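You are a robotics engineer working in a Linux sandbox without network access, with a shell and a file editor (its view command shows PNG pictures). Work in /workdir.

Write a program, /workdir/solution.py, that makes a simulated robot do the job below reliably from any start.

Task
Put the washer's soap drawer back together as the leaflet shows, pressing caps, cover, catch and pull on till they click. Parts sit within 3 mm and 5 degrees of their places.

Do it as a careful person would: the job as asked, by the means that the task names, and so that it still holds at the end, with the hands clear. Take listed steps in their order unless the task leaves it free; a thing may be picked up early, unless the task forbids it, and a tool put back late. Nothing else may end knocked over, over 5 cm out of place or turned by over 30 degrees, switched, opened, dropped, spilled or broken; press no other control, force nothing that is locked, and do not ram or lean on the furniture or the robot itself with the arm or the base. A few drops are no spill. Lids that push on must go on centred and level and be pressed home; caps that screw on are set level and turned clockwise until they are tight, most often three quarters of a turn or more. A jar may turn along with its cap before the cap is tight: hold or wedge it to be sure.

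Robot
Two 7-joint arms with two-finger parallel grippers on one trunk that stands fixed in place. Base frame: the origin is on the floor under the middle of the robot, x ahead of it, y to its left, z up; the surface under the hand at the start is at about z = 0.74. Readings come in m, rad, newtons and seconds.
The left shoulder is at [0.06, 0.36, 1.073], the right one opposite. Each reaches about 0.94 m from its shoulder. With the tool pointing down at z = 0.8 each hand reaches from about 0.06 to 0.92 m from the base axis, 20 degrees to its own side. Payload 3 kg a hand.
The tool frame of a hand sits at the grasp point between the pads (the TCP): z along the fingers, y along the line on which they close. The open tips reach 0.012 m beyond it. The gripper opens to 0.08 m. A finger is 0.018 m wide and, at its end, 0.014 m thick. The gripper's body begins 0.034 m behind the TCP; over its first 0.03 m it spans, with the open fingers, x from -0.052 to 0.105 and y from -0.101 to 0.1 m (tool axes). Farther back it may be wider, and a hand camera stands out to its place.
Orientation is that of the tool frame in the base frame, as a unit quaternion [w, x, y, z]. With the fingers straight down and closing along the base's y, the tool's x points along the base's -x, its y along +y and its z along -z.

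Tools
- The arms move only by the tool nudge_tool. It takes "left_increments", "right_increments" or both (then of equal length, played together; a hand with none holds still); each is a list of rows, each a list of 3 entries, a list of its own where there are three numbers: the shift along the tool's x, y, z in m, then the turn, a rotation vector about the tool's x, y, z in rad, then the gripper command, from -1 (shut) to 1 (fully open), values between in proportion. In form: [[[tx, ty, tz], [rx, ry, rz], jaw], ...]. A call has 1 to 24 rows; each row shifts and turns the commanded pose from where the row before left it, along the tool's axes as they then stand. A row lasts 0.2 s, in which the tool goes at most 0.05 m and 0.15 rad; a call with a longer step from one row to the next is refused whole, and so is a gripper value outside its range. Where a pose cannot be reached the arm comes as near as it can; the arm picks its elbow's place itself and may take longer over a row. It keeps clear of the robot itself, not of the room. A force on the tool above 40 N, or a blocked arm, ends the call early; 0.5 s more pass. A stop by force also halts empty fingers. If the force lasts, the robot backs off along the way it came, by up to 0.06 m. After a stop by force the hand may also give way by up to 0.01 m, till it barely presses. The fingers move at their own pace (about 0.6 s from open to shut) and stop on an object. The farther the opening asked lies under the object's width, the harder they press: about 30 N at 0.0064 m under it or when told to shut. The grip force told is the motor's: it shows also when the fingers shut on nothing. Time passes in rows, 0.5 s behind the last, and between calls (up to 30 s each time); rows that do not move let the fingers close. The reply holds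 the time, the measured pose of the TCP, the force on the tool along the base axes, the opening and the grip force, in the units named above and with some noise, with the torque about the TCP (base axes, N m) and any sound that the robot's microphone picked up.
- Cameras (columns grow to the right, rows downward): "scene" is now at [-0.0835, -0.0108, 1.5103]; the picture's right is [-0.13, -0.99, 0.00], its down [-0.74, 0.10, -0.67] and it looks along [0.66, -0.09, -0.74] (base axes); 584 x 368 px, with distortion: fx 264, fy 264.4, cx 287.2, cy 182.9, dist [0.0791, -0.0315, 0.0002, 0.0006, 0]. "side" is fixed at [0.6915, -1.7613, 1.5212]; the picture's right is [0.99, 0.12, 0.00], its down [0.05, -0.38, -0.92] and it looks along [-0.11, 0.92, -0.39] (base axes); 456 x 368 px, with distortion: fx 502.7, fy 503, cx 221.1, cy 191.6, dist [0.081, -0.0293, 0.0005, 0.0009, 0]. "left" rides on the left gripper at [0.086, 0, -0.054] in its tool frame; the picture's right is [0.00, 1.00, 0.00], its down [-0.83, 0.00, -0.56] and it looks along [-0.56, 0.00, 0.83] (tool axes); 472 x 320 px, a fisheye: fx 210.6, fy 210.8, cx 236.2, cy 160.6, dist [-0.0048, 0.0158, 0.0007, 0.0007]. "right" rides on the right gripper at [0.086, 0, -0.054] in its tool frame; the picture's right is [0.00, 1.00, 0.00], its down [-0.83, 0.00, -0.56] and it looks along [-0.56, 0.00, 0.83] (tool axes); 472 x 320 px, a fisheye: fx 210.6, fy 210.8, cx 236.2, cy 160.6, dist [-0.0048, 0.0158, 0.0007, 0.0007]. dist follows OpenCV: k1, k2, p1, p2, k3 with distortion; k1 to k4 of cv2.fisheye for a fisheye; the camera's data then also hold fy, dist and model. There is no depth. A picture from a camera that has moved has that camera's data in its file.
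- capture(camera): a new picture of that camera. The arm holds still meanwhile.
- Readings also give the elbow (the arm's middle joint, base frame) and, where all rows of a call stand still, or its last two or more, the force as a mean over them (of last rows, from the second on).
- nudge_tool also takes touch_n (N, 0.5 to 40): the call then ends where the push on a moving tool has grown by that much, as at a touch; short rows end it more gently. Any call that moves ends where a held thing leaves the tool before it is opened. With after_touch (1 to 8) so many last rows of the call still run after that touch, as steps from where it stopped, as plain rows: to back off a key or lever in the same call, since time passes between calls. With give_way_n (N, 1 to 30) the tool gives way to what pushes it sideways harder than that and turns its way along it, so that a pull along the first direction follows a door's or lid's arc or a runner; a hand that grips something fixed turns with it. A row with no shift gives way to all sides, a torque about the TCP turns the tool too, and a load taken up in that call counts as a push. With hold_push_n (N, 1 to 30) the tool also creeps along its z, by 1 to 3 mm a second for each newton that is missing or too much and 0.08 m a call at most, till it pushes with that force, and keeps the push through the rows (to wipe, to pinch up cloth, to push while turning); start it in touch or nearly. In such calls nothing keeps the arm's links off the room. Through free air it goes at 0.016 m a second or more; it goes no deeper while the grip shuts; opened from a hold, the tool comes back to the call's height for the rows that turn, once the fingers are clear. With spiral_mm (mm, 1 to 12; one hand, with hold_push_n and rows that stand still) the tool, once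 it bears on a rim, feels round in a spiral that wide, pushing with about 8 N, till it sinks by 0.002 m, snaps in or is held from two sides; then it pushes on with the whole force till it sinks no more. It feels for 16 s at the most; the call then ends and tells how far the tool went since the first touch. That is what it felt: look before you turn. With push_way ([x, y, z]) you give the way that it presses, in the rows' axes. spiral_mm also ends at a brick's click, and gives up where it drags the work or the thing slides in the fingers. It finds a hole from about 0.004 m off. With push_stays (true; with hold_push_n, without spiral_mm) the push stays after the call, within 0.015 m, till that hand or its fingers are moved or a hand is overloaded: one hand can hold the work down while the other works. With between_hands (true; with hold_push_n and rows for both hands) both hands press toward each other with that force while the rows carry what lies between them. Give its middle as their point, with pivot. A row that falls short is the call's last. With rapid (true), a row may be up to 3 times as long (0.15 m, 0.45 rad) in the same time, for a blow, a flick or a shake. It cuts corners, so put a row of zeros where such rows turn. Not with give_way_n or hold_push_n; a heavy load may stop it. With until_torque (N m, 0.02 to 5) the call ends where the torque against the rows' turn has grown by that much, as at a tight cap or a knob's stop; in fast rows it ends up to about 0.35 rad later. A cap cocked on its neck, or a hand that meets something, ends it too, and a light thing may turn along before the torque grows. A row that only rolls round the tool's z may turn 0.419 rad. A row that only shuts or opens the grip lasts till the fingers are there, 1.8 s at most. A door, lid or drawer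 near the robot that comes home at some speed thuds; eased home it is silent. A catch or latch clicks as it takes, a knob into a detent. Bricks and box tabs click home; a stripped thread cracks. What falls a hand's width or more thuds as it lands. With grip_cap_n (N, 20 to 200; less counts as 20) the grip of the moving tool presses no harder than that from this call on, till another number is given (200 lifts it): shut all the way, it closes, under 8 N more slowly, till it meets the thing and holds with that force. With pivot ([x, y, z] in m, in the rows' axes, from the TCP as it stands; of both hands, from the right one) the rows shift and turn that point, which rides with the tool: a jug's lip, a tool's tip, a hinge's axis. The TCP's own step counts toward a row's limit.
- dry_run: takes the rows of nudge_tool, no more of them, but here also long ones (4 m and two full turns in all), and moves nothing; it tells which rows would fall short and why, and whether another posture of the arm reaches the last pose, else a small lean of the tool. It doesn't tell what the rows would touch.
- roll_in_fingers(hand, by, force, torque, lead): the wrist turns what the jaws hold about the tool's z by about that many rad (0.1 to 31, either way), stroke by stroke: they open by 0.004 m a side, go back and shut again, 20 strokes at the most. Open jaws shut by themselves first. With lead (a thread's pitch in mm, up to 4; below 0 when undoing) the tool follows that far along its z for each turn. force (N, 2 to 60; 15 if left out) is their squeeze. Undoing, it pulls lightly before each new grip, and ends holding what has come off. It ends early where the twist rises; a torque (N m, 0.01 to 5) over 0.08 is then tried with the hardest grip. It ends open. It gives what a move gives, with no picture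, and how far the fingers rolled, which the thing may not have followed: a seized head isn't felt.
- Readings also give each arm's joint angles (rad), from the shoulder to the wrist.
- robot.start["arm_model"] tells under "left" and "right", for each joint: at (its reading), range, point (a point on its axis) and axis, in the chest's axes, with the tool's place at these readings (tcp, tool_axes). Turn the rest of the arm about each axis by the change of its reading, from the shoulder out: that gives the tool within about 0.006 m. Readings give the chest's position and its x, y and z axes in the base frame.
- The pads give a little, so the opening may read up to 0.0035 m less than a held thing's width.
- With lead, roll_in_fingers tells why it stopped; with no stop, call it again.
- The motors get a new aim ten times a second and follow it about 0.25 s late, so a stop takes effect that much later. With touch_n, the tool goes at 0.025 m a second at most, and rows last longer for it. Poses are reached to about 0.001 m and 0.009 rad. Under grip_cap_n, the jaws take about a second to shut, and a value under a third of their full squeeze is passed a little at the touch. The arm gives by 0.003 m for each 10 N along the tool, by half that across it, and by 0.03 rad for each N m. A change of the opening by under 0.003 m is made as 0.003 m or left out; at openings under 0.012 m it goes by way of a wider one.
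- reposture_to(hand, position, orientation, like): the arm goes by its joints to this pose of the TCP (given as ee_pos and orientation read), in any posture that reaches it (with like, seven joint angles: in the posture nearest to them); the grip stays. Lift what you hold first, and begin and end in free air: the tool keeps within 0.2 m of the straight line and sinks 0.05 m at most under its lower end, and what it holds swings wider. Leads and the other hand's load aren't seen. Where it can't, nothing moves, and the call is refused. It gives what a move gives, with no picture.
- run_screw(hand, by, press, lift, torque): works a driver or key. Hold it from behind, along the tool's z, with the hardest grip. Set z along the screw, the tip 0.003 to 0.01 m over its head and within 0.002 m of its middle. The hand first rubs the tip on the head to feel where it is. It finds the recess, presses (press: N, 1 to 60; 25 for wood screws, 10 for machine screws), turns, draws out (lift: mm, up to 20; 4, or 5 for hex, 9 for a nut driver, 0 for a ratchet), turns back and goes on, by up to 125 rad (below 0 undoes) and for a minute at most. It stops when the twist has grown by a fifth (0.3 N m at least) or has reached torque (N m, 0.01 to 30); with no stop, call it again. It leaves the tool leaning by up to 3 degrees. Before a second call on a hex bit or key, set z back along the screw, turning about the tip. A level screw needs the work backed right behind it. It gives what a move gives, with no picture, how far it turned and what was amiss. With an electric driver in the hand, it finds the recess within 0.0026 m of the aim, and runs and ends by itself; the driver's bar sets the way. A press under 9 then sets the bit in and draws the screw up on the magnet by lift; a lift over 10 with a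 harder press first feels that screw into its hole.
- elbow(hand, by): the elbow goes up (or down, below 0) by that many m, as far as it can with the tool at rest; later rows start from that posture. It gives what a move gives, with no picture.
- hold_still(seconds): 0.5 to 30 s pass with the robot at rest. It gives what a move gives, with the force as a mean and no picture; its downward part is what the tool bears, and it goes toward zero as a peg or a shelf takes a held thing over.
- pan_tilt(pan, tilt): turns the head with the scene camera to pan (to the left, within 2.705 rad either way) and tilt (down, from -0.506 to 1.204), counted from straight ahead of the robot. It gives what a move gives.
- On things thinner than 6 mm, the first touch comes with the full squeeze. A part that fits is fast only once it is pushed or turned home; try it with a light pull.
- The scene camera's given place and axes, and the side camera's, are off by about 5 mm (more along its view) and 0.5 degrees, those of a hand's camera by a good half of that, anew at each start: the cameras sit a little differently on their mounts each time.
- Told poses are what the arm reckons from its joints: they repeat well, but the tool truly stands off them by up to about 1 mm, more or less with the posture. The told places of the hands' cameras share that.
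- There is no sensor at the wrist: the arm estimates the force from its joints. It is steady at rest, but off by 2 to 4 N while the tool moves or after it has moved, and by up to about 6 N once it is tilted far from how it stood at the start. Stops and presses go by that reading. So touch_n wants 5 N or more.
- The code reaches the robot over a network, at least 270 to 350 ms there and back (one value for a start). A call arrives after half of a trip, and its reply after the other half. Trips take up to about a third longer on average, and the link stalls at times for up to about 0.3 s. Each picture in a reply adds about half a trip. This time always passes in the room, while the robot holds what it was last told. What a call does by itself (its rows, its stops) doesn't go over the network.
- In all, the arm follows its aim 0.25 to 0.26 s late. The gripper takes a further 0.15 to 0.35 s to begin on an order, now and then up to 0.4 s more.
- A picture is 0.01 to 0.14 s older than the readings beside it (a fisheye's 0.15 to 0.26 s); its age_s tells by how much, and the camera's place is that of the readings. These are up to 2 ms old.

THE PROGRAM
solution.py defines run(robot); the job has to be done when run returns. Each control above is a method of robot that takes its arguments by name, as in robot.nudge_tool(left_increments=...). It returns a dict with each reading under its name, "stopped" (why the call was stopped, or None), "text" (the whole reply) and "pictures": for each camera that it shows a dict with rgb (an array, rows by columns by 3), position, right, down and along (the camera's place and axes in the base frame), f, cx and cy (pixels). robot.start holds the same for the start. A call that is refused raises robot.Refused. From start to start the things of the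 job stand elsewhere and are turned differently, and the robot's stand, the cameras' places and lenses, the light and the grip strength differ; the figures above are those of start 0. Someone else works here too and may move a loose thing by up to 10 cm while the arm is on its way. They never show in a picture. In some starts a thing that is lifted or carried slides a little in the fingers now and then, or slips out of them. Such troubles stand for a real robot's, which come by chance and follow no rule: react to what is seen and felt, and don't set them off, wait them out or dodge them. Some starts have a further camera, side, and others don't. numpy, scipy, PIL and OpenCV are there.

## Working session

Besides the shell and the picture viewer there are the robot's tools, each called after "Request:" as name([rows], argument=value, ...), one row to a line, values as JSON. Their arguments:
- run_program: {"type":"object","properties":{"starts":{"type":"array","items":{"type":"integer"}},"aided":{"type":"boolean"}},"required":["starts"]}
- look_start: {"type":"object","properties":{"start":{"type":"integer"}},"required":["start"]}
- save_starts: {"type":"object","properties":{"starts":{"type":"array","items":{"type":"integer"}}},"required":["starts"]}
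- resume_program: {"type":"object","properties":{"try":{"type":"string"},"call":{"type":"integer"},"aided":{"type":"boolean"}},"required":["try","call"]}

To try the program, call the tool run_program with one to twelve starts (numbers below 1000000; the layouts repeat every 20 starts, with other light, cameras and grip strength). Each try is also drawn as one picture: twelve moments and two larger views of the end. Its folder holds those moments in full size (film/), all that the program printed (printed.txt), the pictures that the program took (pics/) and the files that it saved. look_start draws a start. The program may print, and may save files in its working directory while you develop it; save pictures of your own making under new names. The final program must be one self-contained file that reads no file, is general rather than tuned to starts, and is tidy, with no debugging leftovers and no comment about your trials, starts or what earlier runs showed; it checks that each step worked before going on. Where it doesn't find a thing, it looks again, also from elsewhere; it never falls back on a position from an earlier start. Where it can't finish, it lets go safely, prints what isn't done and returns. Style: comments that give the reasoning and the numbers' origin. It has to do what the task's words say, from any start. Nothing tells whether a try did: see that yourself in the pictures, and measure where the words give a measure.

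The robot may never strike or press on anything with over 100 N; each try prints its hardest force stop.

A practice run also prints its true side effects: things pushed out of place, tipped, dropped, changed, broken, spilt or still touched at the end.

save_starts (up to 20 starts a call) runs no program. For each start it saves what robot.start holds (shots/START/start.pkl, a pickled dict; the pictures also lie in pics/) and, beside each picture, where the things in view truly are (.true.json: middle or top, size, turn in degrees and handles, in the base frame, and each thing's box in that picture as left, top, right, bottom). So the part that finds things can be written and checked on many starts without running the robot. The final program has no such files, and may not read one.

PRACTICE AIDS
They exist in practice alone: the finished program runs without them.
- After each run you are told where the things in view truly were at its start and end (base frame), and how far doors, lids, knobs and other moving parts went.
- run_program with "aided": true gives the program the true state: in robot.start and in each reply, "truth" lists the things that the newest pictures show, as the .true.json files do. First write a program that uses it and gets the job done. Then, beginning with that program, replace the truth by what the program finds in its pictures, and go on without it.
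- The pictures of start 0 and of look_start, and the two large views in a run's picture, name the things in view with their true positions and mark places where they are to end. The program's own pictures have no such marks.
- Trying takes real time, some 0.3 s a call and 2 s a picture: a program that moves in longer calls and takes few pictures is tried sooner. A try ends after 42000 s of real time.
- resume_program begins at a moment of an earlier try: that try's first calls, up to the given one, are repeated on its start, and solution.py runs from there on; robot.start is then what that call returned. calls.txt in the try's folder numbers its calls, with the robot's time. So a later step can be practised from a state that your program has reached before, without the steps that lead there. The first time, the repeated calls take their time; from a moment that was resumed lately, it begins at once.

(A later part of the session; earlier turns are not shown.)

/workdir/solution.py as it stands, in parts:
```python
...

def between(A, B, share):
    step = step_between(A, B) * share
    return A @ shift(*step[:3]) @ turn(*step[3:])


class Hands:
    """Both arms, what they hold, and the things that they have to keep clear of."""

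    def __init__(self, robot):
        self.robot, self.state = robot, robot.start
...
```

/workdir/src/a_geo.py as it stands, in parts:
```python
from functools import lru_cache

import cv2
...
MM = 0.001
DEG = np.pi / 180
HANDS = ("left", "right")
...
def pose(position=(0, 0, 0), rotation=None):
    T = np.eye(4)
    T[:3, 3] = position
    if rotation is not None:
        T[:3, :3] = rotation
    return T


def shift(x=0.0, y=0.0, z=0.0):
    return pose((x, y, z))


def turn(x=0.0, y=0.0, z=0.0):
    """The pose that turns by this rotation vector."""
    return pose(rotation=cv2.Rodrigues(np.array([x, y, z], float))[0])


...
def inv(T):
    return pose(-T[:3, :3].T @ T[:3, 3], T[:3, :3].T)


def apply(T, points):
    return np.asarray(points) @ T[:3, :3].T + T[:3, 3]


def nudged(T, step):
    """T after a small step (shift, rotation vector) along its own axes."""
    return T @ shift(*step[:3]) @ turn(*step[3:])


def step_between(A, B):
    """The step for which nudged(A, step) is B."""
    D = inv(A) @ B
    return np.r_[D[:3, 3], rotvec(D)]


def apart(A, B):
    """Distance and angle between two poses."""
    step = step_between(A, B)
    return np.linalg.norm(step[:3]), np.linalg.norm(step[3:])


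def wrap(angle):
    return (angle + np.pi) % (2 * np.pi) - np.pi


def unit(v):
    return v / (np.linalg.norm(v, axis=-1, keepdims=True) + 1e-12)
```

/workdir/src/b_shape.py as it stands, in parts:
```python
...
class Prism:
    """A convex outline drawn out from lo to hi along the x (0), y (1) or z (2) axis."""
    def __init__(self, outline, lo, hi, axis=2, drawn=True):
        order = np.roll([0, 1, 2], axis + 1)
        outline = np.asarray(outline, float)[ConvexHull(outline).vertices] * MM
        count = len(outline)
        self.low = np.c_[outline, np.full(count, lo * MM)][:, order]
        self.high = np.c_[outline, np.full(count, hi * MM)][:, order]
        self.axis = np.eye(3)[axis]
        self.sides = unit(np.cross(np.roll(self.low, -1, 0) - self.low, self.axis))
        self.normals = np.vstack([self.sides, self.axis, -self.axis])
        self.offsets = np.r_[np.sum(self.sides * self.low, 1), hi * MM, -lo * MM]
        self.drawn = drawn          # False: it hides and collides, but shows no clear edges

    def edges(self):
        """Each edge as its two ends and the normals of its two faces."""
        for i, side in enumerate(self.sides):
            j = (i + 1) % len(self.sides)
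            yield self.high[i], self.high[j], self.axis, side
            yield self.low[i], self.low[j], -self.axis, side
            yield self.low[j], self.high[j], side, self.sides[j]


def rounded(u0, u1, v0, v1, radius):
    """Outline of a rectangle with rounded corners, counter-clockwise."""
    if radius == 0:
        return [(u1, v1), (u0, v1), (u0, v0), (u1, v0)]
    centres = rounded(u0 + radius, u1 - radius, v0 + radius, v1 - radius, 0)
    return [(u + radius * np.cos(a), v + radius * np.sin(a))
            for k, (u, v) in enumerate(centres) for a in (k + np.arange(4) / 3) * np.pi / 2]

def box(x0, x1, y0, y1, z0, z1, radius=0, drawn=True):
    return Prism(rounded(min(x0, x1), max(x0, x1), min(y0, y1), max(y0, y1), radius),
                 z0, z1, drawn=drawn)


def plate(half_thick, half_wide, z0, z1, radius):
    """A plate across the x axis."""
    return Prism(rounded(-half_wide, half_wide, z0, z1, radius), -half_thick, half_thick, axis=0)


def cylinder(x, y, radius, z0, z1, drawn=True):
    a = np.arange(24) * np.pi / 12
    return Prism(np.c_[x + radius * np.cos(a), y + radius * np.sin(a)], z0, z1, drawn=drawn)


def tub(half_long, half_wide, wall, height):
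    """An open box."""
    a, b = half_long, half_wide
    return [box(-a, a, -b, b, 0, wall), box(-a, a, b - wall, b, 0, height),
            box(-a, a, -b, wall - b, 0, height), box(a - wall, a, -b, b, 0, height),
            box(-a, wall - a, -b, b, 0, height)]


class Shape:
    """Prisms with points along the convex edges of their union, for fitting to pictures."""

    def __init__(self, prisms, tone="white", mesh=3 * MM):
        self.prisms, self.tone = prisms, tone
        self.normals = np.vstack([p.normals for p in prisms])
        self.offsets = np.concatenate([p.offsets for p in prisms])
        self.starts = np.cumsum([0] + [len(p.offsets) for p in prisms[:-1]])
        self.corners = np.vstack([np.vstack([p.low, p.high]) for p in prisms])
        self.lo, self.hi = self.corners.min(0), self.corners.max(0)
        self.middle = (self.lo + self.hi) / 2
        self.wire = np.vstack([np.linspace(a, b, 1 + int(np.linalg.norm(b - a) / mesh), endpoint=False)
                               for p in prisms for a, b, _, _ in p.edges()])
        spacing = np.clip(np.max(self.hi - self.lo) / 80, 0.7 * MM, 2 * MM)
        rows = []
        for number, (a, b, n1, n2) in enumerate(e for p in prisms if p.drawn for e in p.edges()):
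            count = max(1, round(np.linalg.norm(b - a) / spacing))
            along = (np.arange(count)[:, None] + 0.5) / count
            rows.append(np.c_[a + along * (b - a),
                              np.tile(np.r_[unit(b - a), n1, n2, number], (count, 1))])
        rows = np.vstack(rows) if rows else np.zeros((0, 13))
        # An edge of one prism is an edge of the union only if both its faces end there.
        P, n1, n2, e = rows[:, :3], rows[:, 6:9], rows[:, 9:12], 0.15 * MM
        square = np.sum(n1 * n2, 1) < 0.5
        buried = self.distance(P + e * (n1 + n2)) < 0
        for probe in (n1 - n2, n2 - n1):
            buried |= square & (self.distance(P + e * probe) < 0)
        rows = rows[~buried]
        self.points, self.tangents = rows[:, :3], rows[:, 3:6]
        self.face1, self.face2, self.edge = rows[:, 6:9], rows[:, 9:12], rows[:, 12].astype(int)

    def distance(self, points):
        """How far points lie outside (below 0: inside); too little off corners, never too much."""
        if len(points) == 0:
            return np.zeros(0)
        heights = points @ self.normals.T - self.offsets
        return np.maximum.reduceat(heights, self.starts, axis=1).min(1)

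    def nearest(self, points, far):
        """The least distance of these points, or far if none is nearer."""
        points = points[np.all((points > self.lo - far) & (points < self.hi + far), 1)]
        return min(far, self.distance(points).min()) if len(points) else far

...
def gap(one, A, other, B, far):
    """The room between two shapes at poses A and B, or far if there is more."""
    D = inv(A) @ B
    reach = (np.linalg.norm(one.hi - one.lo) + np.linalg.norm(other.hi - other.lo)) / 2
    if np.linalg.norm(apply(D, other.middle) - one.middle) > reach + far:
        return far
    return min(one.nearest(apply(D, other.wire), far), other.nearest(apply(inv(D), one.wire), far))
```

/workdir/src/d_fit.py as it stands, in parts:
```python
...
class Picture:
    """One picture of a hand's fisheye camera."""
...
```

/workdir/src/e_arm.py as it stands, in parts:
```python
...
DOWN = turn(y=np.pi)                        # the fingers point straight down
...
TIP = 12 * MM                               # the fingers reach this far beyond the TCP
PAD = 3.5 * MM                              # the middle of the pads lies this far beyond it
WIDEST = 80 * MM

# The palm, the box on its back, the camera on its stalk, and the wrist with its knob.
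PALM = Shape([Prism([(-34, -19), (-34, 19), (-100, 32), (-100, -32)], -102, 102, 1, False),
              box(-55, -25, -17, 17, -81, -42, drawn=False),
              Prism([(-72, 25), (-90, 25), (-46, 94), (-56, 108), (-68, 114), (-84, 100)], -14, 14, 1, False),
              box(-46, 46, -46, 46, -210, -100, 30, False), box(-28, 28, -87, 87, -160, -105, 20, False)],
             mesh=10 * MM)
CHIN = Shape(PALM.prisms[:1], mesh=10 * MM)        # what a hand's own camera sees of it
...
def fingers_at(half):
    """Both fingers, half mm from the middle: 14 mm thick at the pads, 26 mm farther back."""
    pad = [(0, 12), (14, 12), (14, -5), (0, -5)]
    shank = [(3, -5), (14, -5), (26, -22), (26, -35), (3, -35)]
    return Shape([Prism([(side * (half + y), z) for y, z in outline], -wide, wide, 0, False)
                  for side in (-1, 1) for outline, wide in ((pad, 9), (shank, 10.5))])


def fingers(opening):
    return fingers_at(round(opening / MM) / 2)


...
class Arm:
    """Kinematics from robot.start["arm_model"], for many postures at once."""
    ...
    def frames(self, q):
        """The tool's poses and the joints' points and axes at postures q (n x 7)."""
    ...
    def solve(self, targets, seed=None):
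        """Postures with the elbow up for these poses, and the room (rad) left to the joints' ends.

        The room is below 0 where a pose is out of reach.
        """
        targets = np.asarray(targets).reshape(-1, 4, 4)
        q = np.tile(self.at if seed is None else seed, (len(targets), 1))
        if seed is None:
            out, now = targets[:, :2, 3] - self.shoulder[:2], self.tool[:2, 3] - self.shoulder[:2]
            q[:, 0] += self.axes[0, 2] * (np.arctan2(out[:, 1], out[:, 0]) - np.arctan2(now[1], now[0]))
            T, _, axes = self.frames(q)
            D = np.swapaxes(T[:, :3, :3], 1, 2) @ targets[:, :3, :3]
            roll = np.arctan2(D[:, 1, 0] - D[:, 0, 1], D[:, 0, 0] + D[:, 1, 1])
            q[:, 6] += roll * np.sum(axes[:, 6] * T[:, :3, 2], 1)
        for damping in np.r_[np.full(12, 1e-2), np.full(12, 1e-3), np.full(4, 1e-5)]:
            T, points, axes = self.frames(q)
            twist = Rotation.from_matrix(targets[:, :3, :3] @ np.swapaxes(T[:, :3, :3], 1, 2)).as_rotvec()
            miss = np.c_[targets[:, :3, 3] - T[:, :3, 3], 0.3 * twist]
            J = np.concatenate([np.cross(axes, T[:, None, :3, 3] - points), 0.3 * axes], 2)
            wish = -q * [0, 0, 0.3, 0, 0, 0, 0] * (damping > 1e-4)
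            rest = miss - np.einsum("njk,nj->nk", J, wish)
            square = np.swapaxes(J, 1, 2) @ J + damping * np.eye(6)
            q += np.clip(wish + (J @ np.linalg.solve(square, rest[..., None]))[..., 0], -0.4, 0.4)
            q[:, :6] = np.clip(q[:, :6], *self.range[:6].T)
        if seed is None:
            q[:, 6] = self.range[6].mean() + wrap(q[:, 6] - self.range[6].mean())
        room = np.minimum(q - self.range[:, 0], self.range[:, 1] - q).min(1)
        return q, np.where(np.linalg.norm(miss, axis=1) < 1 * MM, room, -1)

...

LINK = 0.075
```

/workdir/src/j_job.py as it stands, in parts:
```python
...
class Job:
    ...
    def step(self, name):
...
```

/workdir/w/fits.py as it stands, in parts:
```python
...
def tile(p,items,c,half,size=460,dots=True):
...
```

```bash
cd /workdir; cp -r src /tmp/src_v1
python3 - <<'E'
import re
p='src/a_geo.py'; s=open(p).read()
s=s.replace("from functools import lru_cache\n","from collections import namedtuple\nfrom functools import lru_cache\nfrom itertools import islice\n")
s=s.replace('''def apply(T, points):
    return np.asarray(points) @ T[:3, :3].T + T[:3, 3]
''','''def apply(T, points):
    return np.asarray(points) @ T[:3, :3].T + T[:3, 3]


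def apply_each(poses, points):
    """The points under each of many poses."""
    return points @ np.swapaxes(poses[..., :3, :3], -1, -2) + poses[..., None, :3, 3]


def raised(T, by):
    return shift(z=by) @ T
''')
s=s.replace('''def wrap(angle):''','''def between(A, B, share):
    return nudged(A, step_between(A, B) * share)


def heading_of(v):
    return np.arctan2(v[1], v[0])


def wrap(angle):''')
open(p,'w').write(s)

p='src/b_shape.py'; s=open(p).read()
s=s.replace('''        self.axis = np.eye(3)[axis]
''','''        self.corners, self.axis = np.vstack([self.low, self.high]), np.eye(3)[axis]
''')
s=s.replace('''            yield self.low[j], self.high[j], side, self.sides[j]
''','''            yield self.low[j], self.high[j], side, self.sides[j]

    def skin(self, mesh):
        """Points all over its sides, about mesh apart."""
        def marks(a, b):
            return np.linspace(a, b, 2 + int(np.linalg.norm(b - a) / mesh))

        ring = np.vstack([marks(a, b)[1:] for a, b in zip(self.low, np.roll(self.low, -1, 0))])
        return (ring[:, None] + marks(0, self.high[0] - self.low[0])).reshape(-1, 3)
''')
s=s.replace("    a = np.arange(24) * np.pi / 12\n","    a = np.arange(7.5, 360, 15) * DEG\n")
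s=s.replace('''def tub(half_long, half_wide, wall, height):''','''def tub(half_long, half_wide, wall, floor, height):''').replace("return [box(-a, a, -b, b, 0, wall),","return [box(-a, a, -b, b, 0, floor),")
s=s.replace('''    """Prisms with points along the convex edges of their union, for fitting to pictures."""

    def __init__(self, prisms, tone="white", mesh=3 * MM):
''','''    """Prisms with points along the convex edges of their union, for fitting to pictures.

    The box round the first few (main) prisms is the block by which a part is first recognised.
    """

    def __init__(self, prisms, tone="white", main=1, mesh=8 * MM):
''')
s=s.replace('''np.vstack([np.vstack([p.low, p.high]) for p in prisms])''','''np.vstack([p.corners for p in prisms])''')
s=s.replace('''        self.wire = np.vstack([np.linspace(a, b, 1 + int(np.linalg.norm(b - a) / mesh), endpoint=False)
                               for p in prisms for a, b, _, _ in p.edges()])
''','''        block = np.vstack([p.corners for p in prisms[:main]])
        self.block = block.min(0), block.max(0)
        self.size = np.linalg.norm(self.hi - self.lo)
        self.skin = np.vstack([p.skin(mesh) for p in prisms])
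''')
s=s.replace('''    reach = (np.linalg.norm(one.hi - one.lo) + np.linalg.norm(other.hi - other.lo)) / 2
    if np.linalg.norm(apply(D, other.middle) - one.middle) > reach + far:''','''    if np.linalg.norm(apply(D, other.middle) - one.middle) > (one.size + other.size) / 2 + far:''').replace('.wire','.skin')
s+='''

class Relief:
    """How high the table and what stands on it reach, for every square mm.

    What lies above the relief is free, and so is the straight way down to it.
    """

    ORIGIN, CELLS = np.array([0.1, -1.0]), (1200, 2000)

    def __init__(self, solids, table):
        heights = np.full(self.CELLS, table, np.float32)
        for shape, T in solids:
            for prism in shape.prisms:
                cells = self.cells(apply(T, prism.corners))
                patch = tuple(slice(lo, hi + 1) for lo, hi in zip(cells.min(0), cells.max(0)))
                spots = self.ORIGIN + np.moveaxis(np.mgrid[patch], 0, -1) * MM
                normals = prism.normals @ T[:3, :3].T + [0, 0, 1e-9]
                z = (prism.offsets + normals @ T[:3, 3] - spots @ normals[:, :2].T) / normals[:, 2]
                top, bottom = z[..., normals[:, 2] > 0].min(-1), z[..., normals[:, 2] < 0].max(-1)
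                heights[patch] = np.maximum(heights[patch], np.where(top > bottom, top, 0))
        self.widened = {0: heights}

    def cells(self, points):
        return np.clip(np.rint((points[..., :2] - self.ORIGIN) / MM).astype(int), 0, np.array(self.CELLS) - 1)

    def above(self, points, margin):
        """How far points lie above all that is within margin mm to their sides."""
        if margin not in self.widened:
            self.widened[margin] = cv2.dilate(self.widened[0], np.ones((2 * margin + 1,) * 2, np.uint8))
        cells = self.cells(points)
        return points[..., 2] - self.widened[margin][cells[..., 0], cells[..., 1]]

    def clearance(self, shape, poses, margin):
        """How far a shape stays above the relief at each of many poses."""
        batches = np.array_split(poses, 1 + len(poses) // 300)
        return np.concatenate([self.above(apply_each(b, shape.skin), margin).min(1) for b in batches])
'''
open(p,'w').write(s)

p='src/e_arm.py'; s=open(p).read()
s=s.replace("for outline, wide in ((pad, 9), (shank, 10.5))])","for outline, wide in ((pad, 9), (shank, 10.5))], mesh=3 * MM)")
s=s.replace("\n\n\nLINK = 0.075\n","\n").replace("WIDEST = 80 * MM\n","WIDEST = 80 * MM\nLINK = 75 * MM                              # the radius of the arm's links\n")
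s=s.replace("np.arctan2(out[:, 1], out[:, 0]) - np.arctan2(now[1], now[0])","heading_of(out.T) - heading_of(now)")
open(p,'w').write(s)
E
cat > src/c_parts.py <<'E'


# ----------------------------------------------------------------------------
# The drawer. Each part's frame lies under its foot, with z up as it is mounted; the body's x
# points to the rail for the front panel. The sizes were measured in the cameras' pictures.
# ----------------------------------------------------------------------------

def ribs(x, y, along, depth, height):
    """A pair of guide ribs that stand out by depth along the x (0) or y (1) axis from (x, y)."""
    inner, outer = 2.3, 4.5
    if along == 0:
        return [box(x, x + depth, y + s * inner, y + s * outer, 0, height) for s in (-1, 1)]
    return [box(x + s * inner, x + s * outer, y, y + depth, 0, height) for s in (-1, 1)]


SHAPES = {
    "body": Shape(tub(120, 62.5, 2.5, 4, 52)
                  + ribs(117.5, 0, 0, -6, 46) + ribs(-117.5, 0, 0, 6, 46)
                  + ribs(31, 60, 1, -6, 46) + ribs(-31, -60, 1, 6, 46)
                  + [cylinder(75, 31, 7.3, 0, 15.5), cylinder(75, 31, 4.8, 0, 34),
                     box(-101.3, -83.3, -38, -24, 0, 35.5), box(-98.3, -86.3, -35.2, -26.8, 0, 44),
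                     box(120, 125, -12, 12, 2.5, 50), box(125, 129, -22, 22, 2.5, 51)], main=5),
    "divider": Shape([box(-116, 116, -1.7, 1.7, 0, 46)]
                     + ribs(31, 1.5, 1, 6, 44) + ribs(-31, -1.5, 1, -6, 44), "grey"),
    "green": Shape([plate(1.8, 28, 0, 51, 3)], "green"),
    "gate": Shape([plate(1.8, 28, 0, 44, 2), plate(1.8, 13, 20, 60, 6)], "orange"),
    "insert": Shape(tub(66, 28, 2.5, 2.5, 42)
                    + [box(18.5, 21.7, -27, 27, 0, 37), cylinder(-28.1, 0, 4.9, 0, 30)], "blue", main=5),
    "cover": Shape([box(-66, 66, -27.5, 27.5, 7.5, 10.3, 3), box(-22, 22, -3.5, 3.5, 8, 26, 1),
                    box(-63, 63, -25, 25, 0, 8, drawn=False)], "blue"),
    "catch": Shape([box(-15, 15, -10, 10, 12, 22, 4), box(-13, 13, -9, 9, 0, 13, 2)], "red", main=2),
    "cap": Shape([cylinder(0, 0, 9, 0, 27)], "purple"),
    "panel": Shape([box(-10, 10, -75, 75, 0, 71, 2), box(10, 27.7, -51.7, 51.7, 1, 21.7),
                    cylinder(19.3, 35, 2.8, 20, 31.5), cylinder(19.3, -35, 2.8, 20, 31.5)]),
    "pull": Shape([box(-8.5, 8.5, -52, 52, 0, 20, 4)], "silver"),
    "rack": Shape([box(-110, 110, -55, 55, 0, 6)], "orange"),
    "leaflet": Shape([box(-209, 209, -95, 95, 0, 1, drawn=False),
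                      Prism([(-96, 0), (39, 265), (42, 265), (96, 0)], -210, 210, 0)], mesh=40 * MM),
}

# The leaflet's steps in their order: on which part each belongs, where in that part's frame (mm),
# and how far it slides from the first engagement to there.
Seat = namedtuple("Seat", "base place travel")
SEATS = {"divider": Seat("body", (0, 0, 4), 44), "green": Seat("body", (31, 31, 4), 44),
         "gate": Seat("body", (-31, -31, 4), 44), "insert": Seat("body", (-42.5, 31, 4), 46),
         "cap1": Seat("insert", (-28.1, 0, 11.5), 18), "cap2": Seat("body", (75, 31, 15.5), 18),
         "cover": Seat("insert", (0, 0, 34.6), 7.5), "catch": Seat("body", (-92.3, -31, 35.5), 8.5),
         "panel": Seat("body", (130.5, 0, 0.5), 50), "pull": Seat("panel", (19.3, 0, 21.7), 10)}
CLICKING = ("cap", "cover", "catch", "pull")

# How many turns about its upright axis leave a part the same, where that is not two.
FOLD = {"body": 1, "leaflet": 1, "insert": 1, "panel": 1, "cap": 12}

# The sockets in a part's underside: their places along y, and how far from each the face is solid (mm).
SOCKETS = {"cap": ((0,), 7.2), "catch": ((0,), 7), "pull": ((-35, 35), 6)}

# Which of its own directions may point down when a part lies free, the usual one first.
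UPRIGHT, OVER = (0, 0, -1), (0, 0, 1)
RESTS = {"divider": [UPRIGHT, (0, 1, 0)], "green": [(1, 0, 0)], "gate": [(1, 0, 0)],
         "insert": [UPRIGHT, (0, 1, 0), (0, -1, 0), OVER], "cover": [UPRIGHT, (0, 1, 2), OVER],
         "catch": [UPRIGHT, (0, 1, 0), (1, 0, 0), OVER], "cap": [(1, 0, 0), UPRIGHT, OVER],
         "panel": [UPRIGHT, (-1, 0, 0), (1, 0, 0)], "pull": [UPRIGHT, (1, 0, 0), OVER]}


def kind(name):
    """The two caps are called cap1 and cap2."""
    return name.rstrip("12")


def shape_of(name):
    return SHAPES[kind(name)]


def twins(name):
    count = FOLD.get(kind(name), 2)
    return np.array([turn(z=2 * np.pi * i / count) for i in range(count)])


@lru_cache(None)
def rests(part):
    """The poses in which a part lies still on the plane z = 0, with its middle over the origin."""
    shape, poses = SHAPES[part], []
    planes = ConvexHull(shape.corners - shape.middle).equations
    for down in RESTS.get(part, [UPRIGHT]):
        for _ in range(4):          # it tips onto the face of its hull that lies under its middle
            *down, depth = planes[np.argmax(planes[:, :3] @ down / -planes[:, 3])]
        axis = np.cross(down, UPRIGHT) + [1e-6, 0, 0]
        R = turn(*unit(axis) * np.arccos(np.clip(-down[2], -1, 1)))
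        poses.append(shift(z=-depth) @ R @ shift(*-shape.middle))
    return poses
E
cat > src/f_move.py <<'E'


# ----------------------------------------------------------------------------
# Moving the hands through what is known of the room.
# ----------------------------------------------------------------------------

ROW = 0.2                   # seconds
FAR = 30 * MM               # more room between the arms than this is not told apart
EASE = 0.06                 # rad that a planned posture keeps from the joints' ends
CRUISE = 85 * MM            # over the tallest part (71 mm), wherever it may have been moved to

# A part in a hand: the grip that was planned, and the tool's pose in the part's frame as last seen.
Load = namedtuple("Load", "name grip grasp")


class Trouble(Exception):
    """Something did not go as planned: look round and take the step up again."""


def other(hand):
    return HANDS[hand == "left"]


@lru_cache(4)
def relief_of(things, table):
    return Relief([(shape_of(name), np.reshape(T, (4, 4))) for name, T in things], table)


class Hands:
    """Both arms, what they hold, and the things that they have to keep clear of."""

    def __init__(self, robot):
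        self.robot, self.state = robot, robot.start
        chest = pose(self.state["chest position"], np.array(self.state["chest axes"]).T)
        self.arms = {hand: Arm(self.state["arm_model"][hand], chest) for hand in HANDS}
        self.asked = dict.fromkeys(HANDS, WIDEST)
        self.held = dict.fromkeys(HANDS)
        self.things = {}                # poses of what stands in the room
        self.table = 0.74               # as the task tells it, until the body has been measured
        self.mounts = {hand: np.eye(4) for hand in HANDS}
        self.clicks = 0

    def tool(self, hand):
        w, *xyz = self.state[hand + "_orientation"]
        return pose(self.state[hand + "_ee_pos"], Rotation.from_quat([*xyz, w]).as_matrix())

    def joints(self, hand):
        return np.array(self.state[hand + "_joint angles"])

    def opening(self, hand):
        return self.state[hand + "_opening"]

    def picture(self, hand):
        shot = self.robot.capture(camera=hand)["pictures"][hand]
        picture = Picture(shot, hand, self.mounts)
        picture.hands = [(CHIN, picture.tool), (fingers(self.opening(hand)), picture.tool),
                         *self.solids(other(hand), self.tool(other(hand)))[:2]]
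        return picture

    def home(self, hand):
        """High up beside the arm's own shoulder, out of the other arm's way."""
        return shift(0.42, 1.6 * self.arms[hand].shoulder[1], self.table + 0.28) @ DOWN

    # -- room ----------------------------------------------------------------

    def relief(self, **changed):
        """The relief of the things, with some of them elsewhere or (None) gone."""
        things = {**self.things, **changed}
        return relief_of(tuple((name, tuple(T.flat)) for name, T in things.items() if T is not None), self.table)

    def solids(self, hand, T):
        """The shapes and poses of a hand with what it holds, for one pose of the tool or many."""
        load = self.held[hand]
        return [(PALM, T), (fingers(self.opening(hand)), T)] + (
            [(shape_of(load.name), T @ inv(load.grasp))] if load else [])

    def height(self, hand, T):
        return min(apply(B, shape.corners)[:, 2].min() for shape, B in self.solids(hand, T)) - self.table

    def clearance(self, hand, poses, margin):
        relief = self.relief()
        return np.min([relief.clearance(shape, B, margin) for shape, B in self.solids(hand, np.array(poses))], 0)

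    def link_room(self, hand, postures):
        """The gap between the arm's links and the table or the leaflet at each posture."""
        balls = self.arms[hand].balls(postures)
        gaps = balls[..., 2] - self.table
        if "leaflet" in self.things:
            own = apply(inv(self.things["leaflet"]), balls.reshape(-1, 3))
            gaps = np.minimum(gaps, SHAPES["leaflet"].distance(own).reshape(gaps.shape))
        return gaps.min(1) - LINK

    def stance(self, hand, q=None, T=None):
        """The balls of an arm and the solids of its hand, as they stand or at another posture."""
        if q is None:
            q, T = self.joints(hand), self.tool(hand)
        return self.arms[hand].balls(q)[0], self.solids(hand, T)

    @staticmethod
    def arm_room(one, two):
        """The least gap between two arms, given by their stances."""
        gaps = [np.linalg.norm(one[0][:, None] - two[0], axis=2).min() - 2 * LINK]
        for (_, solids), (balls, _) in ((one, two), (two, one)):
            gaps += [shape.distance(apply(inv(T), balls)).min() - LINK for shape, T in solids]
        return min(gaps + [gap(a, A, b, B, FAR) for a, A in one[1] for b, B in two[1]])

    # -- moves ---------------------------------------------------------------

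    def play(self, hand, steps, **guard):
        """Sends steps as rows; True if the robot stopped before their end."""
        jaw = float(np.clip(2 * self.asked[hand] / WIDEST - 1, -1, 1))
        rows = [[[float(v) for v in step[:3]], [float(v) for v in step[3:]], jaw] for step in steps]
        for first in range(0, len(rows), 24):
            self.state = self.robot.nudge_tool(**{hand + "_increments": rows[first:first + 24]}, **guard)
            self.clicks += "snap" in str(self.state.get("heard"))
            for side, load in self.held.items():
                if load and self.opening(side) < 0.4 * load.grip.width:
                    self.held[side] = None
                    self.things[load.name] = self.tool(side) @ inv(load.grasp)
                    raise Trouble("the part slipped out of the fingers")
            if self.state["stopped"]:
                return True
        return False

    def steps(self, poses, speed):
        """Even steps through the poses; the turn's pace goes with the speed (m/s)."""
        spin = min(0.14, 5 * speed * ROW)
        spans = [apart(A, B) for A, B in zip(poses, poses[1:])]
        marks = np.cumsum([0] + [max(far / (speed * ROW), angle / spin, 1e-6) for far, angle in spans])
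        at = np.interp(np.linspace(0, marks[-1], int(marks[-1]) + 2), marks, np.arange(len(poses)))
        legs = np.minimum(at.astype(int), len(poses) - 2)
        path = [between(poses[leg], poses[leg + 1], a - leg) for leg, a in zip(legs, at)]
        return [step_between(A, B) for A, B in zip(path, path[1:])]

    def line(self, hand, goal, speed=0.06):
        if self.play(hand, self.steps([self.tool(hand), goal], speed)):
            raise Trouble("the hand was stopped")

    def feel(self, hand, goal, touch=6, speed=0.025):
        """Goes straight toward a pose; True if the hand met something (touch, in N) on the way."""
        return self.play(hand, self.steps([self.tool(hand), goal], speed), touch_n=touch)

    def lift(self, hand, by):
        self.line(hand, raised(self.tool(hand), by))

    def jaws(self, hand, opening):
        self.asked[hand] = min(opening, WIDEST)
        self.play(hand, [np.zeros(6)])

    def ways(self, hand, goal):
        """Paths to a pose as (postures, poses, their middle part), the plainest first.

        A path goes straight up, across and straight down. Across, it follows even turns of the
        joints, which keeps them in range.
        """
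        arm, start, home = self.arms[hand], self.tool(hand), self.home(hand)
        q_goal, _ = arm.solve(goal)
        for by_home in (False, True):
            for level in (CRUISE, 0.14, 0.22, 0.32):
                up, down = ([raised(T, z) for z in np.linspace(0, max(0, level - self.height(hand, T)), 8)]
                            for T in (start, goal))
                q_up, _ = arm.solve(up, self.joints(hand))
                q_down, room = arm.solve(down[::-1], q_goal[0])
                if room.min() >= 0:
                    stops = [q_up[-1], *(arm.solve(home)[0] if by_home else []), q_down[0]]
                    q = np.vstack([np.linspace(a, b, 3 + int(np.abs(b - a).max() / 0.04))[1:]
                                   for a, b in zip(stops, stops[1:])])
                    across = list(arm.frames(q)[0])
                    yield np.vstack([q_up, q, q_down]), up + across + down[::-1], across

    def clear_way(self, hand, goal):
        """The first path that keeps 12 mm from the things and 25 mm from the other arm.

        Where one of its ends is tighter than that, the path may be as tight.
        """
        others = self.stance(other(hand))
        for postures, poses, across in self.ways(hand, goal):
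            links = self.link_room(hand, postures)
            if self.clearance(hand, across, 12).min() < 10 * MM or links.min() < min(links[0], links[-1], 0.015) - MM:
                continue
            ends = [self.arm_room(self.stance(hand, postures[i], poses[i]), others) for i in (0, -1)]
            if ends[1] > 0 and all(self.arm_room(self.stance(hand, q, T), others) > min(*ends, 25 * MM) - 2 * MM
                                   for q, T in zip(postures, poses)):
                return poses
        return None

    def follow(self, hand, poses):
        if poses is None:
            raise Trouble("no clear way")
        if self.play(hand, self.steps(poses, 0.15 if self.held[hand] else 0.2)):
            raise Trouble("the hand was stopped on its way")
        if apart(self.tool(hand), poses[-1])[0] > 5 * MM:
            self.line(hand, poses[-1])
            if apart(self.tool(hand), poses[-1])[0] > 5 * MM:
                raise Trouble("the hand fell short of its goal")

    def park(self, hand):
        if apart(self.tool(hand), self.home(hand))[0] > 0.02:
            self.follow(hand, self.clear_way(hand, self.home(hand)))

    def travel(self, hand, goal):
        """Goes to a pose through free air, after the other hand has made way."""
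        self.park(other(hand))
        self.follow(hand, self.clear_way(hand, goal))
E
cat > src/h_plan.py <<'E'


# ----------------------------------------------------------------------------
# Choosing grasps, and how a part gets from where it lies to its seat.
# ----------------------------------------------------------------------------

# Where the pads' middle may go (mm), along which axis they close, how thick the part is there, and
# what speaks against it. The costly ones are for parts that have fallen or lie hemmed in.
PINCHES = {
    "divider": [((x, 0, 38), 1, 3.6, abs(x) / 60) for x in (0, 55, -55, 95, -95)]
    + [((x, 0, 23), 2, 46, 2 + abs(x) / 60) for x in (0, 55, -55, 90, -90)],
    "green": [((0, 0, 43), 0, 3.6, 0), ((0, 0, 14), 1, 56, 2), ((0, 0, 25), 2, 51, 3)],
    "gate": [((0, 0, 52), 0, 3.6, 0), ((0, 0, 14), 1, 56, 2), ((0, 0, 30), 2, 60, 3)],
    "insert": [((20.1, 0, 28.5), 0, 3.2, 0)] + [((x, 0, z), 1, 56, 3) for x in (0, 45, -45) for z in (10, 32)]
    + [((x, y, 21), 2, 42, 3) for x in (0, 45, -45) for y in (20, -20)],
    "cap": [((0, 0, 20), 1, 18, 0), ((0, 0, 8), 1, 18, 1), ((0, 0, 13.5), 2, 27, 1)],
    "cover": [((0, 0, 20.5), 1, 7, 0)] + [((x, 0, 9), 1, 55, 3) for x in (0, 45, -45)],
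    "catch": [((0, 0, 19), 1, 20, 0), ((0, 0, 19), 0, 30, 0.5), ((0, 0, 11), 1, 20, 1), ((0, 0, 11), 0, 30, 1),
              ((0, 0, 11), 2, 22, 1)],
    "panel": [((0, y, 64), 0, 20, abs(y) / 25) for y in (0, 50, -50)]
    + [((0, y, 35.5), 2, 71, 3) for y in (64, -64)] + [((19, y, 11), 2, 21, 3) for y in (0,)],
    "pull": [((0, y, 23.5), 0, 17, abs(y) / 20) for y in (0, 38, -38)]
    + [((0, y, 10), axis, width, 2) for y in (0, 38, -38) for axis, width in ((0, 17), (2, 20))],
}

# No finger fits between the pull and the panel's face. So the pull is held by its top 5 mm and let
# go where the fingertips reach the panel's top, this far over its seat; the face guides it down.
PULL_DROP = 36.5 * MM

# A grip: which hand, which of the part's grasps, and how wide the part is there. To take the part,
# the hand comes with an opening to the approach pose in the frame start (the part's, or a twin's).
# Where that is askew to the grasp, the closing pads turn the part square.
Grip = namedtuple("Grip", "cost hand index grasp width start approach opening askew")

# A carry ends with the part at its seat ("seat"), on the table ("table") or in the air ("pass"),
# where the other hand takes it over.
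Carry = namedtuple("Carry", "name grip goal end taker", defaults=[None])


@lru_cache(None)
def grasps(part):
    """All grasps of a part: the tool's poses in its frame, their widths and costs."""
    rows = []
    for point, axis, width, cost in PINCHES[part]:
        for y in (np.eye(3)[axis], -np.eye(3)[axis]):
            z = np.eye(3)[0] if axis == 2 else -np.eye(3)[2]
            for pitch in range(-180, 180, 15 if cost else 5):
                for back in (0, 4, 8):
                    T = pose(np.array(point) * MM, np.c_[np.cross(y, z), y, z]) @ turn(y=pitch * DEG)
                    T = T @ shift(z=-PAD - back * MM)
                    inner = apply(inv(T), SHAPES[part].skin)
                    if (SHAPES[part].nearest(apply(T, fingers(width * MM + 6 * MM).skin), FAR) > 1 * MM
                            and PALM.nearest(inner, FAR) > 4 * MM and inner[:, 2].min() < TIP - 2 * MM):
                        rows.append((T, width * MM, cost + 0.15 * back))
    return [np.array(column) for column in zip(*rows)]


def askew_to(tools, yaw, roll):
    """Tool poses turned about their pads: round the upright, and so that one finger dips."""
    pads = tools[..., :3, 3] + PAD * tools[..., :3, 2]
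    axes = unit(np.cross(tools[..., :3, 1], (0, 0, 1)))
    R = turn(z=yaw)[:3, :3] @ Rotation.from_rotvec(roll * axes).as_matrix()
    turned = tools.copy()
    turned[:, :3, :3] = R @ tools[:, :3, :3]
    turned[:, :3, 3] = pads - PAD * turned[:, :3, 2]
    return turned


def seat_of(things, name):
    return things[SEATS[name].base] @ shift(*np.array(SEATS[name].place) * MM)


class Planner:
    """Finds the next carry for one part."""

    def __init__(self, hands, name):
        self.hands, self.name, self.shape = hands, name, shape_of(name)
        self.grasps, self.widths, self.costs = grasps(kind(name))
        self.finals = None

    def efforts(self, hand, tools, wanted):
        """How awkward the wanted ones of these poses are; infinite for the rest and out of reach."""
        efforts = np.full(len(tools), np.inf)
        if wanted.any():
            q, room = self.hands.arms[hand].solve(tools[wanted])
            lean = np.arccos(np.clip(-tools[wanted, 2, 2], -1, 1))
            efforts[wanted] = np.where((room > EASE) & (self.hands.link_room(hand, q) > 0.01),
                                       3 * lean + 4 * np.maximum(0.4 - room, 0), np.inf)
        return efforts

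    def openings(self, relief, tools, widths, plays=(12, 8, 5, 3)):
        """The widest openings (play in mm a side) with which the hand comes down freely, or 0."""
        openings = np.zeros(len(tools))
        left = tools[:, 2, 2] < -0.4
        left[left] = apply_each(tools[left], PALM.corners)[..., 2].min(1) > self.hands.table + 4 * MM
        left[left] = relief.clearance(PALM, tools[left], 5) > 4 * MM
        for play in plays:
            for width in np.unique(widths[left]):
                opening, some = min(width + 2 * play * MM, WIDEST), left & (widths == width)
                some[some] = relief.clearance(fingers(opening), tools[some], 1) > 0.8 * MM
                openings[some], left[some] = opening, False
        return openings

    def grips(self, T, askew=False):
        """The ways to take the part where it lies, the easiest first."""
        starts, count = T @ twins(self.name), len(self.grasps)
        square = (starts[:, None] @ self.grasps).reshape(-1, 4, 4)
        index = np.flatnonzero(square[:, 2, 2] < -0.4)
        square, best = square[index], {}
        relief, around = (self.hands.relief(**{self.name: there}) for there in (T, None))
        for yaw, roll in [(y, r) for y in range(-60, 61, 20) for r in (0, 12, -12, 24, -24)] if askew else [(0, 0)]:
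            tools, widths = askew_to(square, yaw * DEG, roll * DEG), self.widths[index % count]
            openings = self.openings(relief, tools, widths, (30, 20, 12, 8, 5) if askew else (12, 8, 5, 3))
            if askew:       # the part needs room to turn into
                free = np.flatnonzero(openings)
                turned = askew_to(square[free], yaw * DEG, 0) @ np.linalg.inv(self.grasps[index[free] % count])
                openings[free] *= around.clearance(self.shape, turned, 3) > -7 * MM
            for hand in HANDS:
                costs = (self.efforts(hand, tools, openings > 0) + self.costs[index % count]
                         + 0.03 * abs(yaw) + 0.05 * abs(roll) + 0.3 * (openings < widths + 12 * MM))
                for i in np.flatnonzero(np.isfinite(costs)):
                    start, k = starts[index[i] // count], index[i] % count
                    if (hand, k) not in best or costs[i] < best[hand, k].cost:
                        best[hand, k] = Grip(costs[i], hand, k, self.grasps[k], widths[i], start,
                                             inv(start) @ tools[i], openings[i], askew)
        return sorted(best.values(), key=lambda grip: grip.cost)

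    def at_seat(self):
        """For each hand and grasp, the effort of holding the part at its seat and the pose for it."""
        if self.finals is None:
            seat = raised(seat_of(self.hands.things, self.name), PULL_DROP * (self.name == "pull"))
            ends = (seat @ twins(self.name))[::2 if kind(self.name) == "cap" else 1]
            tools = (ends[:, None] @ self.grasps).reshape(-1, 4, 4)
            relief = self.hands.relief(**{self.name: seat})
            free = self.openings(relief, tools, np.tile(self.widths, len(ends)), (3,)) > 0
            efforts = {hand: self.efforts(hand, tools, free).reshape(len(ends), -1) for hand in HANDS}
            self.finals = {hand: (table.min(0), ends[table.argmin(0)]) for hand, table in efforts.items()}
        return self.finals

    def direct(self, grips):
        finals = self.at_seat()
        costs = [np.inf if grip.askew else grip.cost + finals[grip.hand][0][grip.index] for grip in grips]
        if not np.isfinite(costs).any():
            return None
        grip = grips[np.argmin(costs)]
        return Carry(self.name, grip, "seat", finals[grip.hand][1][grip.index])

    def spots(self):
        """Two free places on the table near the robot, where both hands reach."""
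        hands = self.hands
        grid = np.array([(x, y, hands.table + 0.004) for x in np.arange(0.38, 0.69, 0.02)
                         for y in np.arange(-0.4, 0.41, 0.02)])
        free = np.min([shape_of(name).distance(apply(inv(T), grid))
                       for name, T in hands.things.items() if name != self.name], 0) - self.shape.size / 2
        merit = np.minimum(free, 0.12) - 0.2 * np.hypot(grid[:, 0] - 0.48, 0.7 * grid[:, 1])
        for _ in range(2):
            spot = grid[np.argmax(merit)]
            merit[np.linalg.norm(grid - spot, axis=1) < 0.15] = -np.inf
            yield shift(*spot[:2], hands.table)

    def relays(self, grips, rest):
        """Carries that lay the part on a free spot in this way, with the pose it comes to rest in.

        To be turned over it may be set down up to 15 degrees aslant; it rights itself from that.
        """
        relief, grips = self.hands.relief(**{self.name: None}), grips[:150]
        held, widths, costs, hands = (np.array([getattr(grip, field) for grip in grips])
                                      for field in ("grasp", "width", "cost", "hand"))
        tilts = (0,) if grips[0].start[2, :3] @ rest[2, :3] > 0.95 else (0, 5, -5, 10, -10, 15, -15)
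        for spot in self.spots():
            found = []
            for yaw in range(0, 360, 30):
                T = spot @ turn(z=yaw * DEG) @ rest
                if relief.clearance(self.shape, T[None], 10)[0] < -1 * MM:
                    continue
                tools = np.vstack([T @ held @ turn(y=tilt * DEG) for tilt in tilts])
                ends = tools @ np.tile(np.linalg.inv(held), (len(tilts), 1, 1))
                lows = apply_each(ends, self.shape.corners)[..., 2].min(1) - self.hands.table
                tools[:, 2, 3] -= lows
                free = self.openings(relief, tools, np.tile(widths, len(tilts)), (4,)) > 0
                total = np.min([self.efforts(hand, tools, free & np.tile(hands == hand, len(tilts)))
                                for hand in HANDS], 0) + (costs + 0.1 * np.abs(tilts)[:, None]).ravel()
                i = np.argmin(total)
                if np.isfinite(total[i]):
                    grip = grips[i % len(grips)]
                    found.append((total[i], yaw, Carry(self.name, grip, "table", tools[i] @ inv(grip.grasp)), T))
            yield from ((carry, T) for _, _, carry, T in islice(sorted(found), 0, 9, 3))

    def passes(self, grips):
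        """A carry after which the other hand takes the part with a grasp that serves at its seat."""
        hands, pairs = self.hands, []
        for grip in grips[:60]:
            efforts = self.at_seat()[other(grip.hand)][0] + self.costs
            pairs += [(grip.cost + efforts[k], grip, k) for k in np.flatnonzero(np.isfinite(efforts))]
        middle = shift(0.52, 0, hands.table + 0.22)
        meetings = np.array([middle @ pose(rotation=R) @ shift(*-self.shape.middle)
                             for R in Rotation.random(1500, random_state=0).as_matrix()])
        for _, grip, k in sorted(pairs, key=lambda pair: pair[0])[:3000]:
            taker = Grip(0, other(grip.hand), k, self.grasps[k], self.widths[k], None, self.grasps[k],
                         self.widths[k] + 20 * MM, False)
            solids = [[(PALM, g.grasp), (fingers(g.width + 20 * MM), g.grasp)] for g in (grip, taker)]
            if any(gap(a, A, b, B, FAR) < 20 * MM for a, A in solids[0] for b, B in solids[1]):
                continue
            tools = [meetings @ g.grasp for g in (grip, taker)]
            total = np.where(np.maximum(tools[0][:, 2, 2], tools[1][:, 2, 2]) < -0.1, 0, np.inf)
            for g, poses in zip((grip, taker), tools):
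                for back in (0, 0.1):
                    total += self.efforts(g.hand, poses @ shift(z=-back), np.isfinite(total)) ** 2
            for i in np.argsort(total)[:np.isfinite(total).sum()]:
                arms = [hands.arms[g.hand].balls(hands.arms[g.hand].solve(poses[i])[0])[0]
                        for g, poses in zip((grip, taker), tools)]
                if hands.arm_room(*((balls, [(PALM, poses[i])]) for balls, poses in zip(arms, tools))) > 19 * MM:
                    return Carry(self.name, grip, "pass", meetings[i], taker)
        return None

    def route(self, grips, relays):
        """The first carry of a way to the seat with up to so many stops on the table."""
        carry = grips and self.direct(grips)
        if carry or not grips:
            return carry
        usable = [rest for rest in rests(kind(self.name)) if relays > 1 or (relays and rest[2, 2] > 0.99)]
        for rest in sorted(usable, key=lambda rest: -rest[2, :3] @ (grips[0].start[2, :3] + (0, 0, 1.5))):
            for carry, T in self.relays(grips, rest):
                if self.route(self.grips(T), relays - 1):
                    return carry
        return self.passes(grips) if relays and self.shape.size > 0.06 else None

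    def toward_seat(self, grips):
        if any(np.isfinite(efforts).any() for efforts, _ in self.at_seat().values()):
            return self.route(grips, 1) or self.route(grips, 2)
        return None

    def aside(self, grips):
        """A carry that merely puts the part down out of the way, if possible as it stood."""
        for rest in sorted(rests(kind(self.name)), key=lambda rest: -rest[2, :3] @ grips[0].start[2, :3]) if grips else []:
            for carry, _ in self.relays(grips, rest):
                return carry
        return None


def next_carry(hands, name, loose):
    """The next carry for a part, or for a loose neighbour that keeps the hands from it or its seat."""
    planner, T = Planner(hands, name), hands.things[name]
    carry = planner.toward_seat(planner.grips(T)) or planner.toward_seat(planner.grips(T, askew=True))
    if carry:
        return carry
    places = [(shape_of(name), T), (shape_of(name), seat_of(hands.things, name))]
    gaps = {n: min(gap(shape, B, shape_of(n), hands.things[n], 0.15) for shape, B in places) for n in loose if n != name}
    for neighbour in sorted((n for n in gaps if gaps[n] < 0.15), key=gaps.get):
        planner = Planner(hands, neighbour)
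        carry = planner.aside(planner.grips(hands.things[neighbour]))
        if carry:
            return carry
    raise Trouble("no grasp within reach")
E
cat > w/t3.py <<'E'
"""offline planner over layouts"""
exec(open('/workdir/w/lib.py').read())
import time
LAY=pickle.load(open('w/layouts.pkl','rb'))
class R: pass
def describe(c):
    lean=lambda T:round(np.arcsin(T[2,0])/DEG); g=c.grip; A=g.start@g.approach
    t=f'{g.hand[0]}{lean(A) or ""}'+(f'~{apart(g.approach,g.grasp)[1]/DEG:.0f}' if g.askew else '')
    return t+{'seat':'','table':f'>{lean(c.end@g.grasp)} ','pass':'=pass '}[c.goal]
def rested(h,n,E):
    r=max(rests(kind(n)),key=lambda r:max(r[2,:3]@(E@S)[2,:3] for S in twins(n)))
    E=max((E@S for S in twins(n)),key=lambda E:r[2,:3]@E[2,:3]); D=E@inv(r)
    return shift(*apply(E,shape_of(n).middle)[:2],h.table)@turn(z=np.arctan2(D[1,0]-D[0,1],D[0,0]+D[1,1]))@r
if __name__=='__main__':
  for s in map(int,sys.argv[1:]):
    r=R(); r.start=pickle.load(open(f'shots/{s}/start.pkl','rb'))
    h=Hands(r); h.things.update(LAY[s]); out=[]; loose=list(SEATS)
    for n in SEATS:
        t0=time.time(); txt=''
        for it in range(5):
            try: c=next_carry(h,n,loose)
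            except Trouble: txt+='FAIL'; break
            txt+=(f'[{c.name}]' if c.name!=n else '')+describe(c)
            if c.goal!='table': break
            h.things[c.name]=rested(h,c.name,c.end)
        h.things[n]=seat_of(h.things,n); loose.remove(n)
        out.append(f'{n}:{txt}({time.time()-t0:.0f}s)')
    print(s,' '.join(out),flush=True)
E
mv src/i_look.py src/j_job.py /tmp/; python3 - <<'E'
import time; t=time.time()
exec(open('/workdir/w/lib.py').read()); print(time.time()-t)
for p in PINCHES:
    t=time.time(); print(p,len(grasps(p)[0]),len(SHAPES[p].skin),[(r[2,:3].round(2).tolist(),round(r[2,3]*1e3,1)) for r in rests(p)],round(time.time()-t,1))
print(len(PALM.skin),len(fingers(0.02).skin))
E
(timeout 500 python3 w/t3.py 0 2 6 9 > /tmp/a.txt 2>&1 &  timeout 500 python3 w/t3.py 5 11 15 14 >/tmp/b.txt 2>&1; wait); cat /tmp/a.txt /tmp/b.txt
```

```text
0.42636632919311523
divider 632 546 [([0.0, 0.0, 1.0], np.float64(0.0)), ([0.04, -1.0, 0.0], np.float64(6.4))] 0.5
green 548 76 [([-1.0, 0.0, 0.0], np.float64(1.8))] 0.1
gate 528 124 [([-1.0, 0.0, 0.0], np.float64(1.8))] 0.1
insert 799 1072 [([0.0, 0.0, 1.0], np.float64(0.0)), ([0.0, -1.0, 0.0], np.float64(28.0)), ([0.0, 1.0, 0.0], np.float64(28.0)), ([0.0, 0.0, -1.0], np.float64(42.0))] 0.8
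cap 720 120 [([-1.0, 0.0, 0.0], np.float64(8.9)), ([0.0, 0.0, 1.0], np.float64(0.0)), ([0.0, 0.0, -1.0], np.float64(27.0))] 0.1
cover 348 358 [([0.0, 0.0, 1.0], np.float64(0.0)), ([0.0, -0.55, -0.84], np.float64(23.7)), ([0.0, 0.0, -1.0], np.float64(26.0))] 0.2
catch 1008 132 [([0.0, 0.0, 1.0], np.float64(0.0)), ([0.0, -1.0, 0.08], np.float64(9.0)), ([-0.99, 0.0, 0.16], np.float64(12.8)), ([0.0, 0.0, -1.0], np.float64(22.0))] 0.2
panel 416 832 [([0.0, 0.0, 1.0], np.float64(0.0)), ([1.0, 0.0, 0.0], np.float64(10.0)), ([-0.94, 0.0, -0.34], np.float64(33.4))] 0.4
pull 952 168 [([0.0, 0.0, 1.0], np.float64(0.0)), ([-1.0, 0.0, 0.0], np.float64(8.5)), ([0.0, 0.0, -1.0], np.float64(20.0))] 0.2
1602 982
0 divider:l(1s) green:l(0s) gate:l(0s) insert:r(1s) cap1:l-25>55 l(2s) cap2:r-25>55 l(2s) cover:r(1s) catch:r(1s) panel:r(1s) pull:r(1s)
2 divider:l(0s) green:l(0s) gate:l(0s) insert:l(0s) cap1:l>0 r-25>55 r(5s) cap2:l40>40 r-25>55 r(4s) cover:r(0s) catch:r(0s) panel:r(0s) pull:r(0s)
6 divider:l(0s) green:l(0s) gate:l(0s) insert:r(0s) cap1:l-20>55 l(2s) cap2:l15>-15 l-25>55 l(4s) cover:r(0s) catch:l(0s) panel:r-5(0s) pull:l(0s)
9 divider:[cap2]l>0 [catch]r>0 [cover]r>0 FAIL(9s) green:l(0s) gate:l(0s) insert:r(0s) cap1:r-20>55 l(2s) cap2:l-25>55 l(2s) cover:r(0s) catch:r(0s) panel:r(0s) pull:r15(0s)
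5 divider:l(1s) green:l(0s) gate:l(0s) insert:l(1s) cap1:l-25>55 r(2s) cap2:r>0 l-25>55 r(5s) cover:r~40>0 r(3s) catch:l(0s) panel:r(1s) pull:r(1s)
11 divider:l(0s) green:l(0s) gate:l(0s) insert:l(0s) cap1:l>0 l-25>55 l(5s) cap2:l>0 l-25>55 l(4s) cover:r(0s) catch:l-5(0s) panel:r(0s) pull:r~24>0 l(6s)
15 divider:l(0s) green:l(0s) gate:l(0s) insert:r(0s) cap1:r-25>55 l(2s) cap2:l-25>55 l(2s) cover:r(0s) catch:r(0s) panel:r5(0s) pull:r~24>0 r(3s)
14 divider:l(0s) green:l(0s) gate:l(0s) insert:r(0s) cap1:r15>15 l-25>55 l(4s) cap2:l10>10 l-25>55 l(4s) cover:r-15>-15 r(1s) catch:l-5(0s) panel:r(0s) pull:r(0s)
```

```bash
cd /workdir; python3 - <<'E'
p='src/h_plan.py'; s=open(p).read()
a=s.index("    rows = []\n    for point, axis"); b=s.index("def askew_to")
s=s[:a]+'''    shape, rows = SHAPES[part], []
    pad = np.mgrid[-8.5:9, 0:1, -4.5:12].reshape(3, -1).T * MM          # a point for each square mm
    for point, axis, width, cost in PINCHES[part]:
        for y in (np.eye(3)[axis], -np.eye(3)[axis]):
            z = np.eye(3)[0] if axis == 2 else -np.eye(3)[2]
            for pitch in range(-180, 180, 15 if cost > 1 else 5):
                for back in (0, 4, 8):
                    T = pose(np.array(point) * MM, np.c_[np.cross(y, z), y, z]) @ turn(y=pitch * DEG)
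                    T = T @ shift(z=-PAD - back * MM)
                    touching = min(np.sum(shape.distance(apply(T @ shift(y=side * (width / 2 - 0.7) * MM), pad)) < 0)
                                   for side in (-1, 1))
                    if (touching >= 30 and shape.nearest(apply(T, fingers((width + 6) * MM).skin), FAR) > 1 * MM
                            and PALM.nearest(apply(inv(T), shape.skin), FAR) > 4 * MM):
                        rows.append((T, width * MM, cost + 0.1 * back + 20 / touching))
    return [np.array(column) for column in zip(*rows)]


'''+s[b:]
open(p,'w').write(s)
E
cat > w/t4.py <<'E'
exec(open('/workdir/w/t3.py').read().split("if __name__")[0])
for a in sys.argv[1:]:
    s,n=a.split(':'); s=int(s)
    r=R(); r.start=pickle.load(open(f'shots/{s}/start.pkl','rb'))
    h=Hands(r); h.things.update(LAY[s])
    for m in SEATS:
        if m==n: break
        h.things[m]=seat_of(h.things,m)
    P=Planner(h,n); T=h.things[n]
    print(T, [len(P.grips(T,a)) for a in(False,True)], {k:np.isfinite(v[0]).sum() for k,v in P.at_seat().items()})
    G=P.grips(T,True)
    for g in G[:5]: print(g.cost,g.hand,g.grasp[:3,3],(g.start@g.approach)[:3,2])
    if G: print([describe(c) for c,_ in P.relays(G,rests(kind(n))[0])])
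E
python3 w/t4.py 9:divider
```

```text
[[-0.12  0.99  0.    0.89]
 [-0.99 -0.12  0.    0.14]
 [ 0.    0.    1.    0.75]
 [ 0.    0.    0.    1.  ]] [0, 0] {'left': np.int64(276), 'right': np.int64(278)}
```

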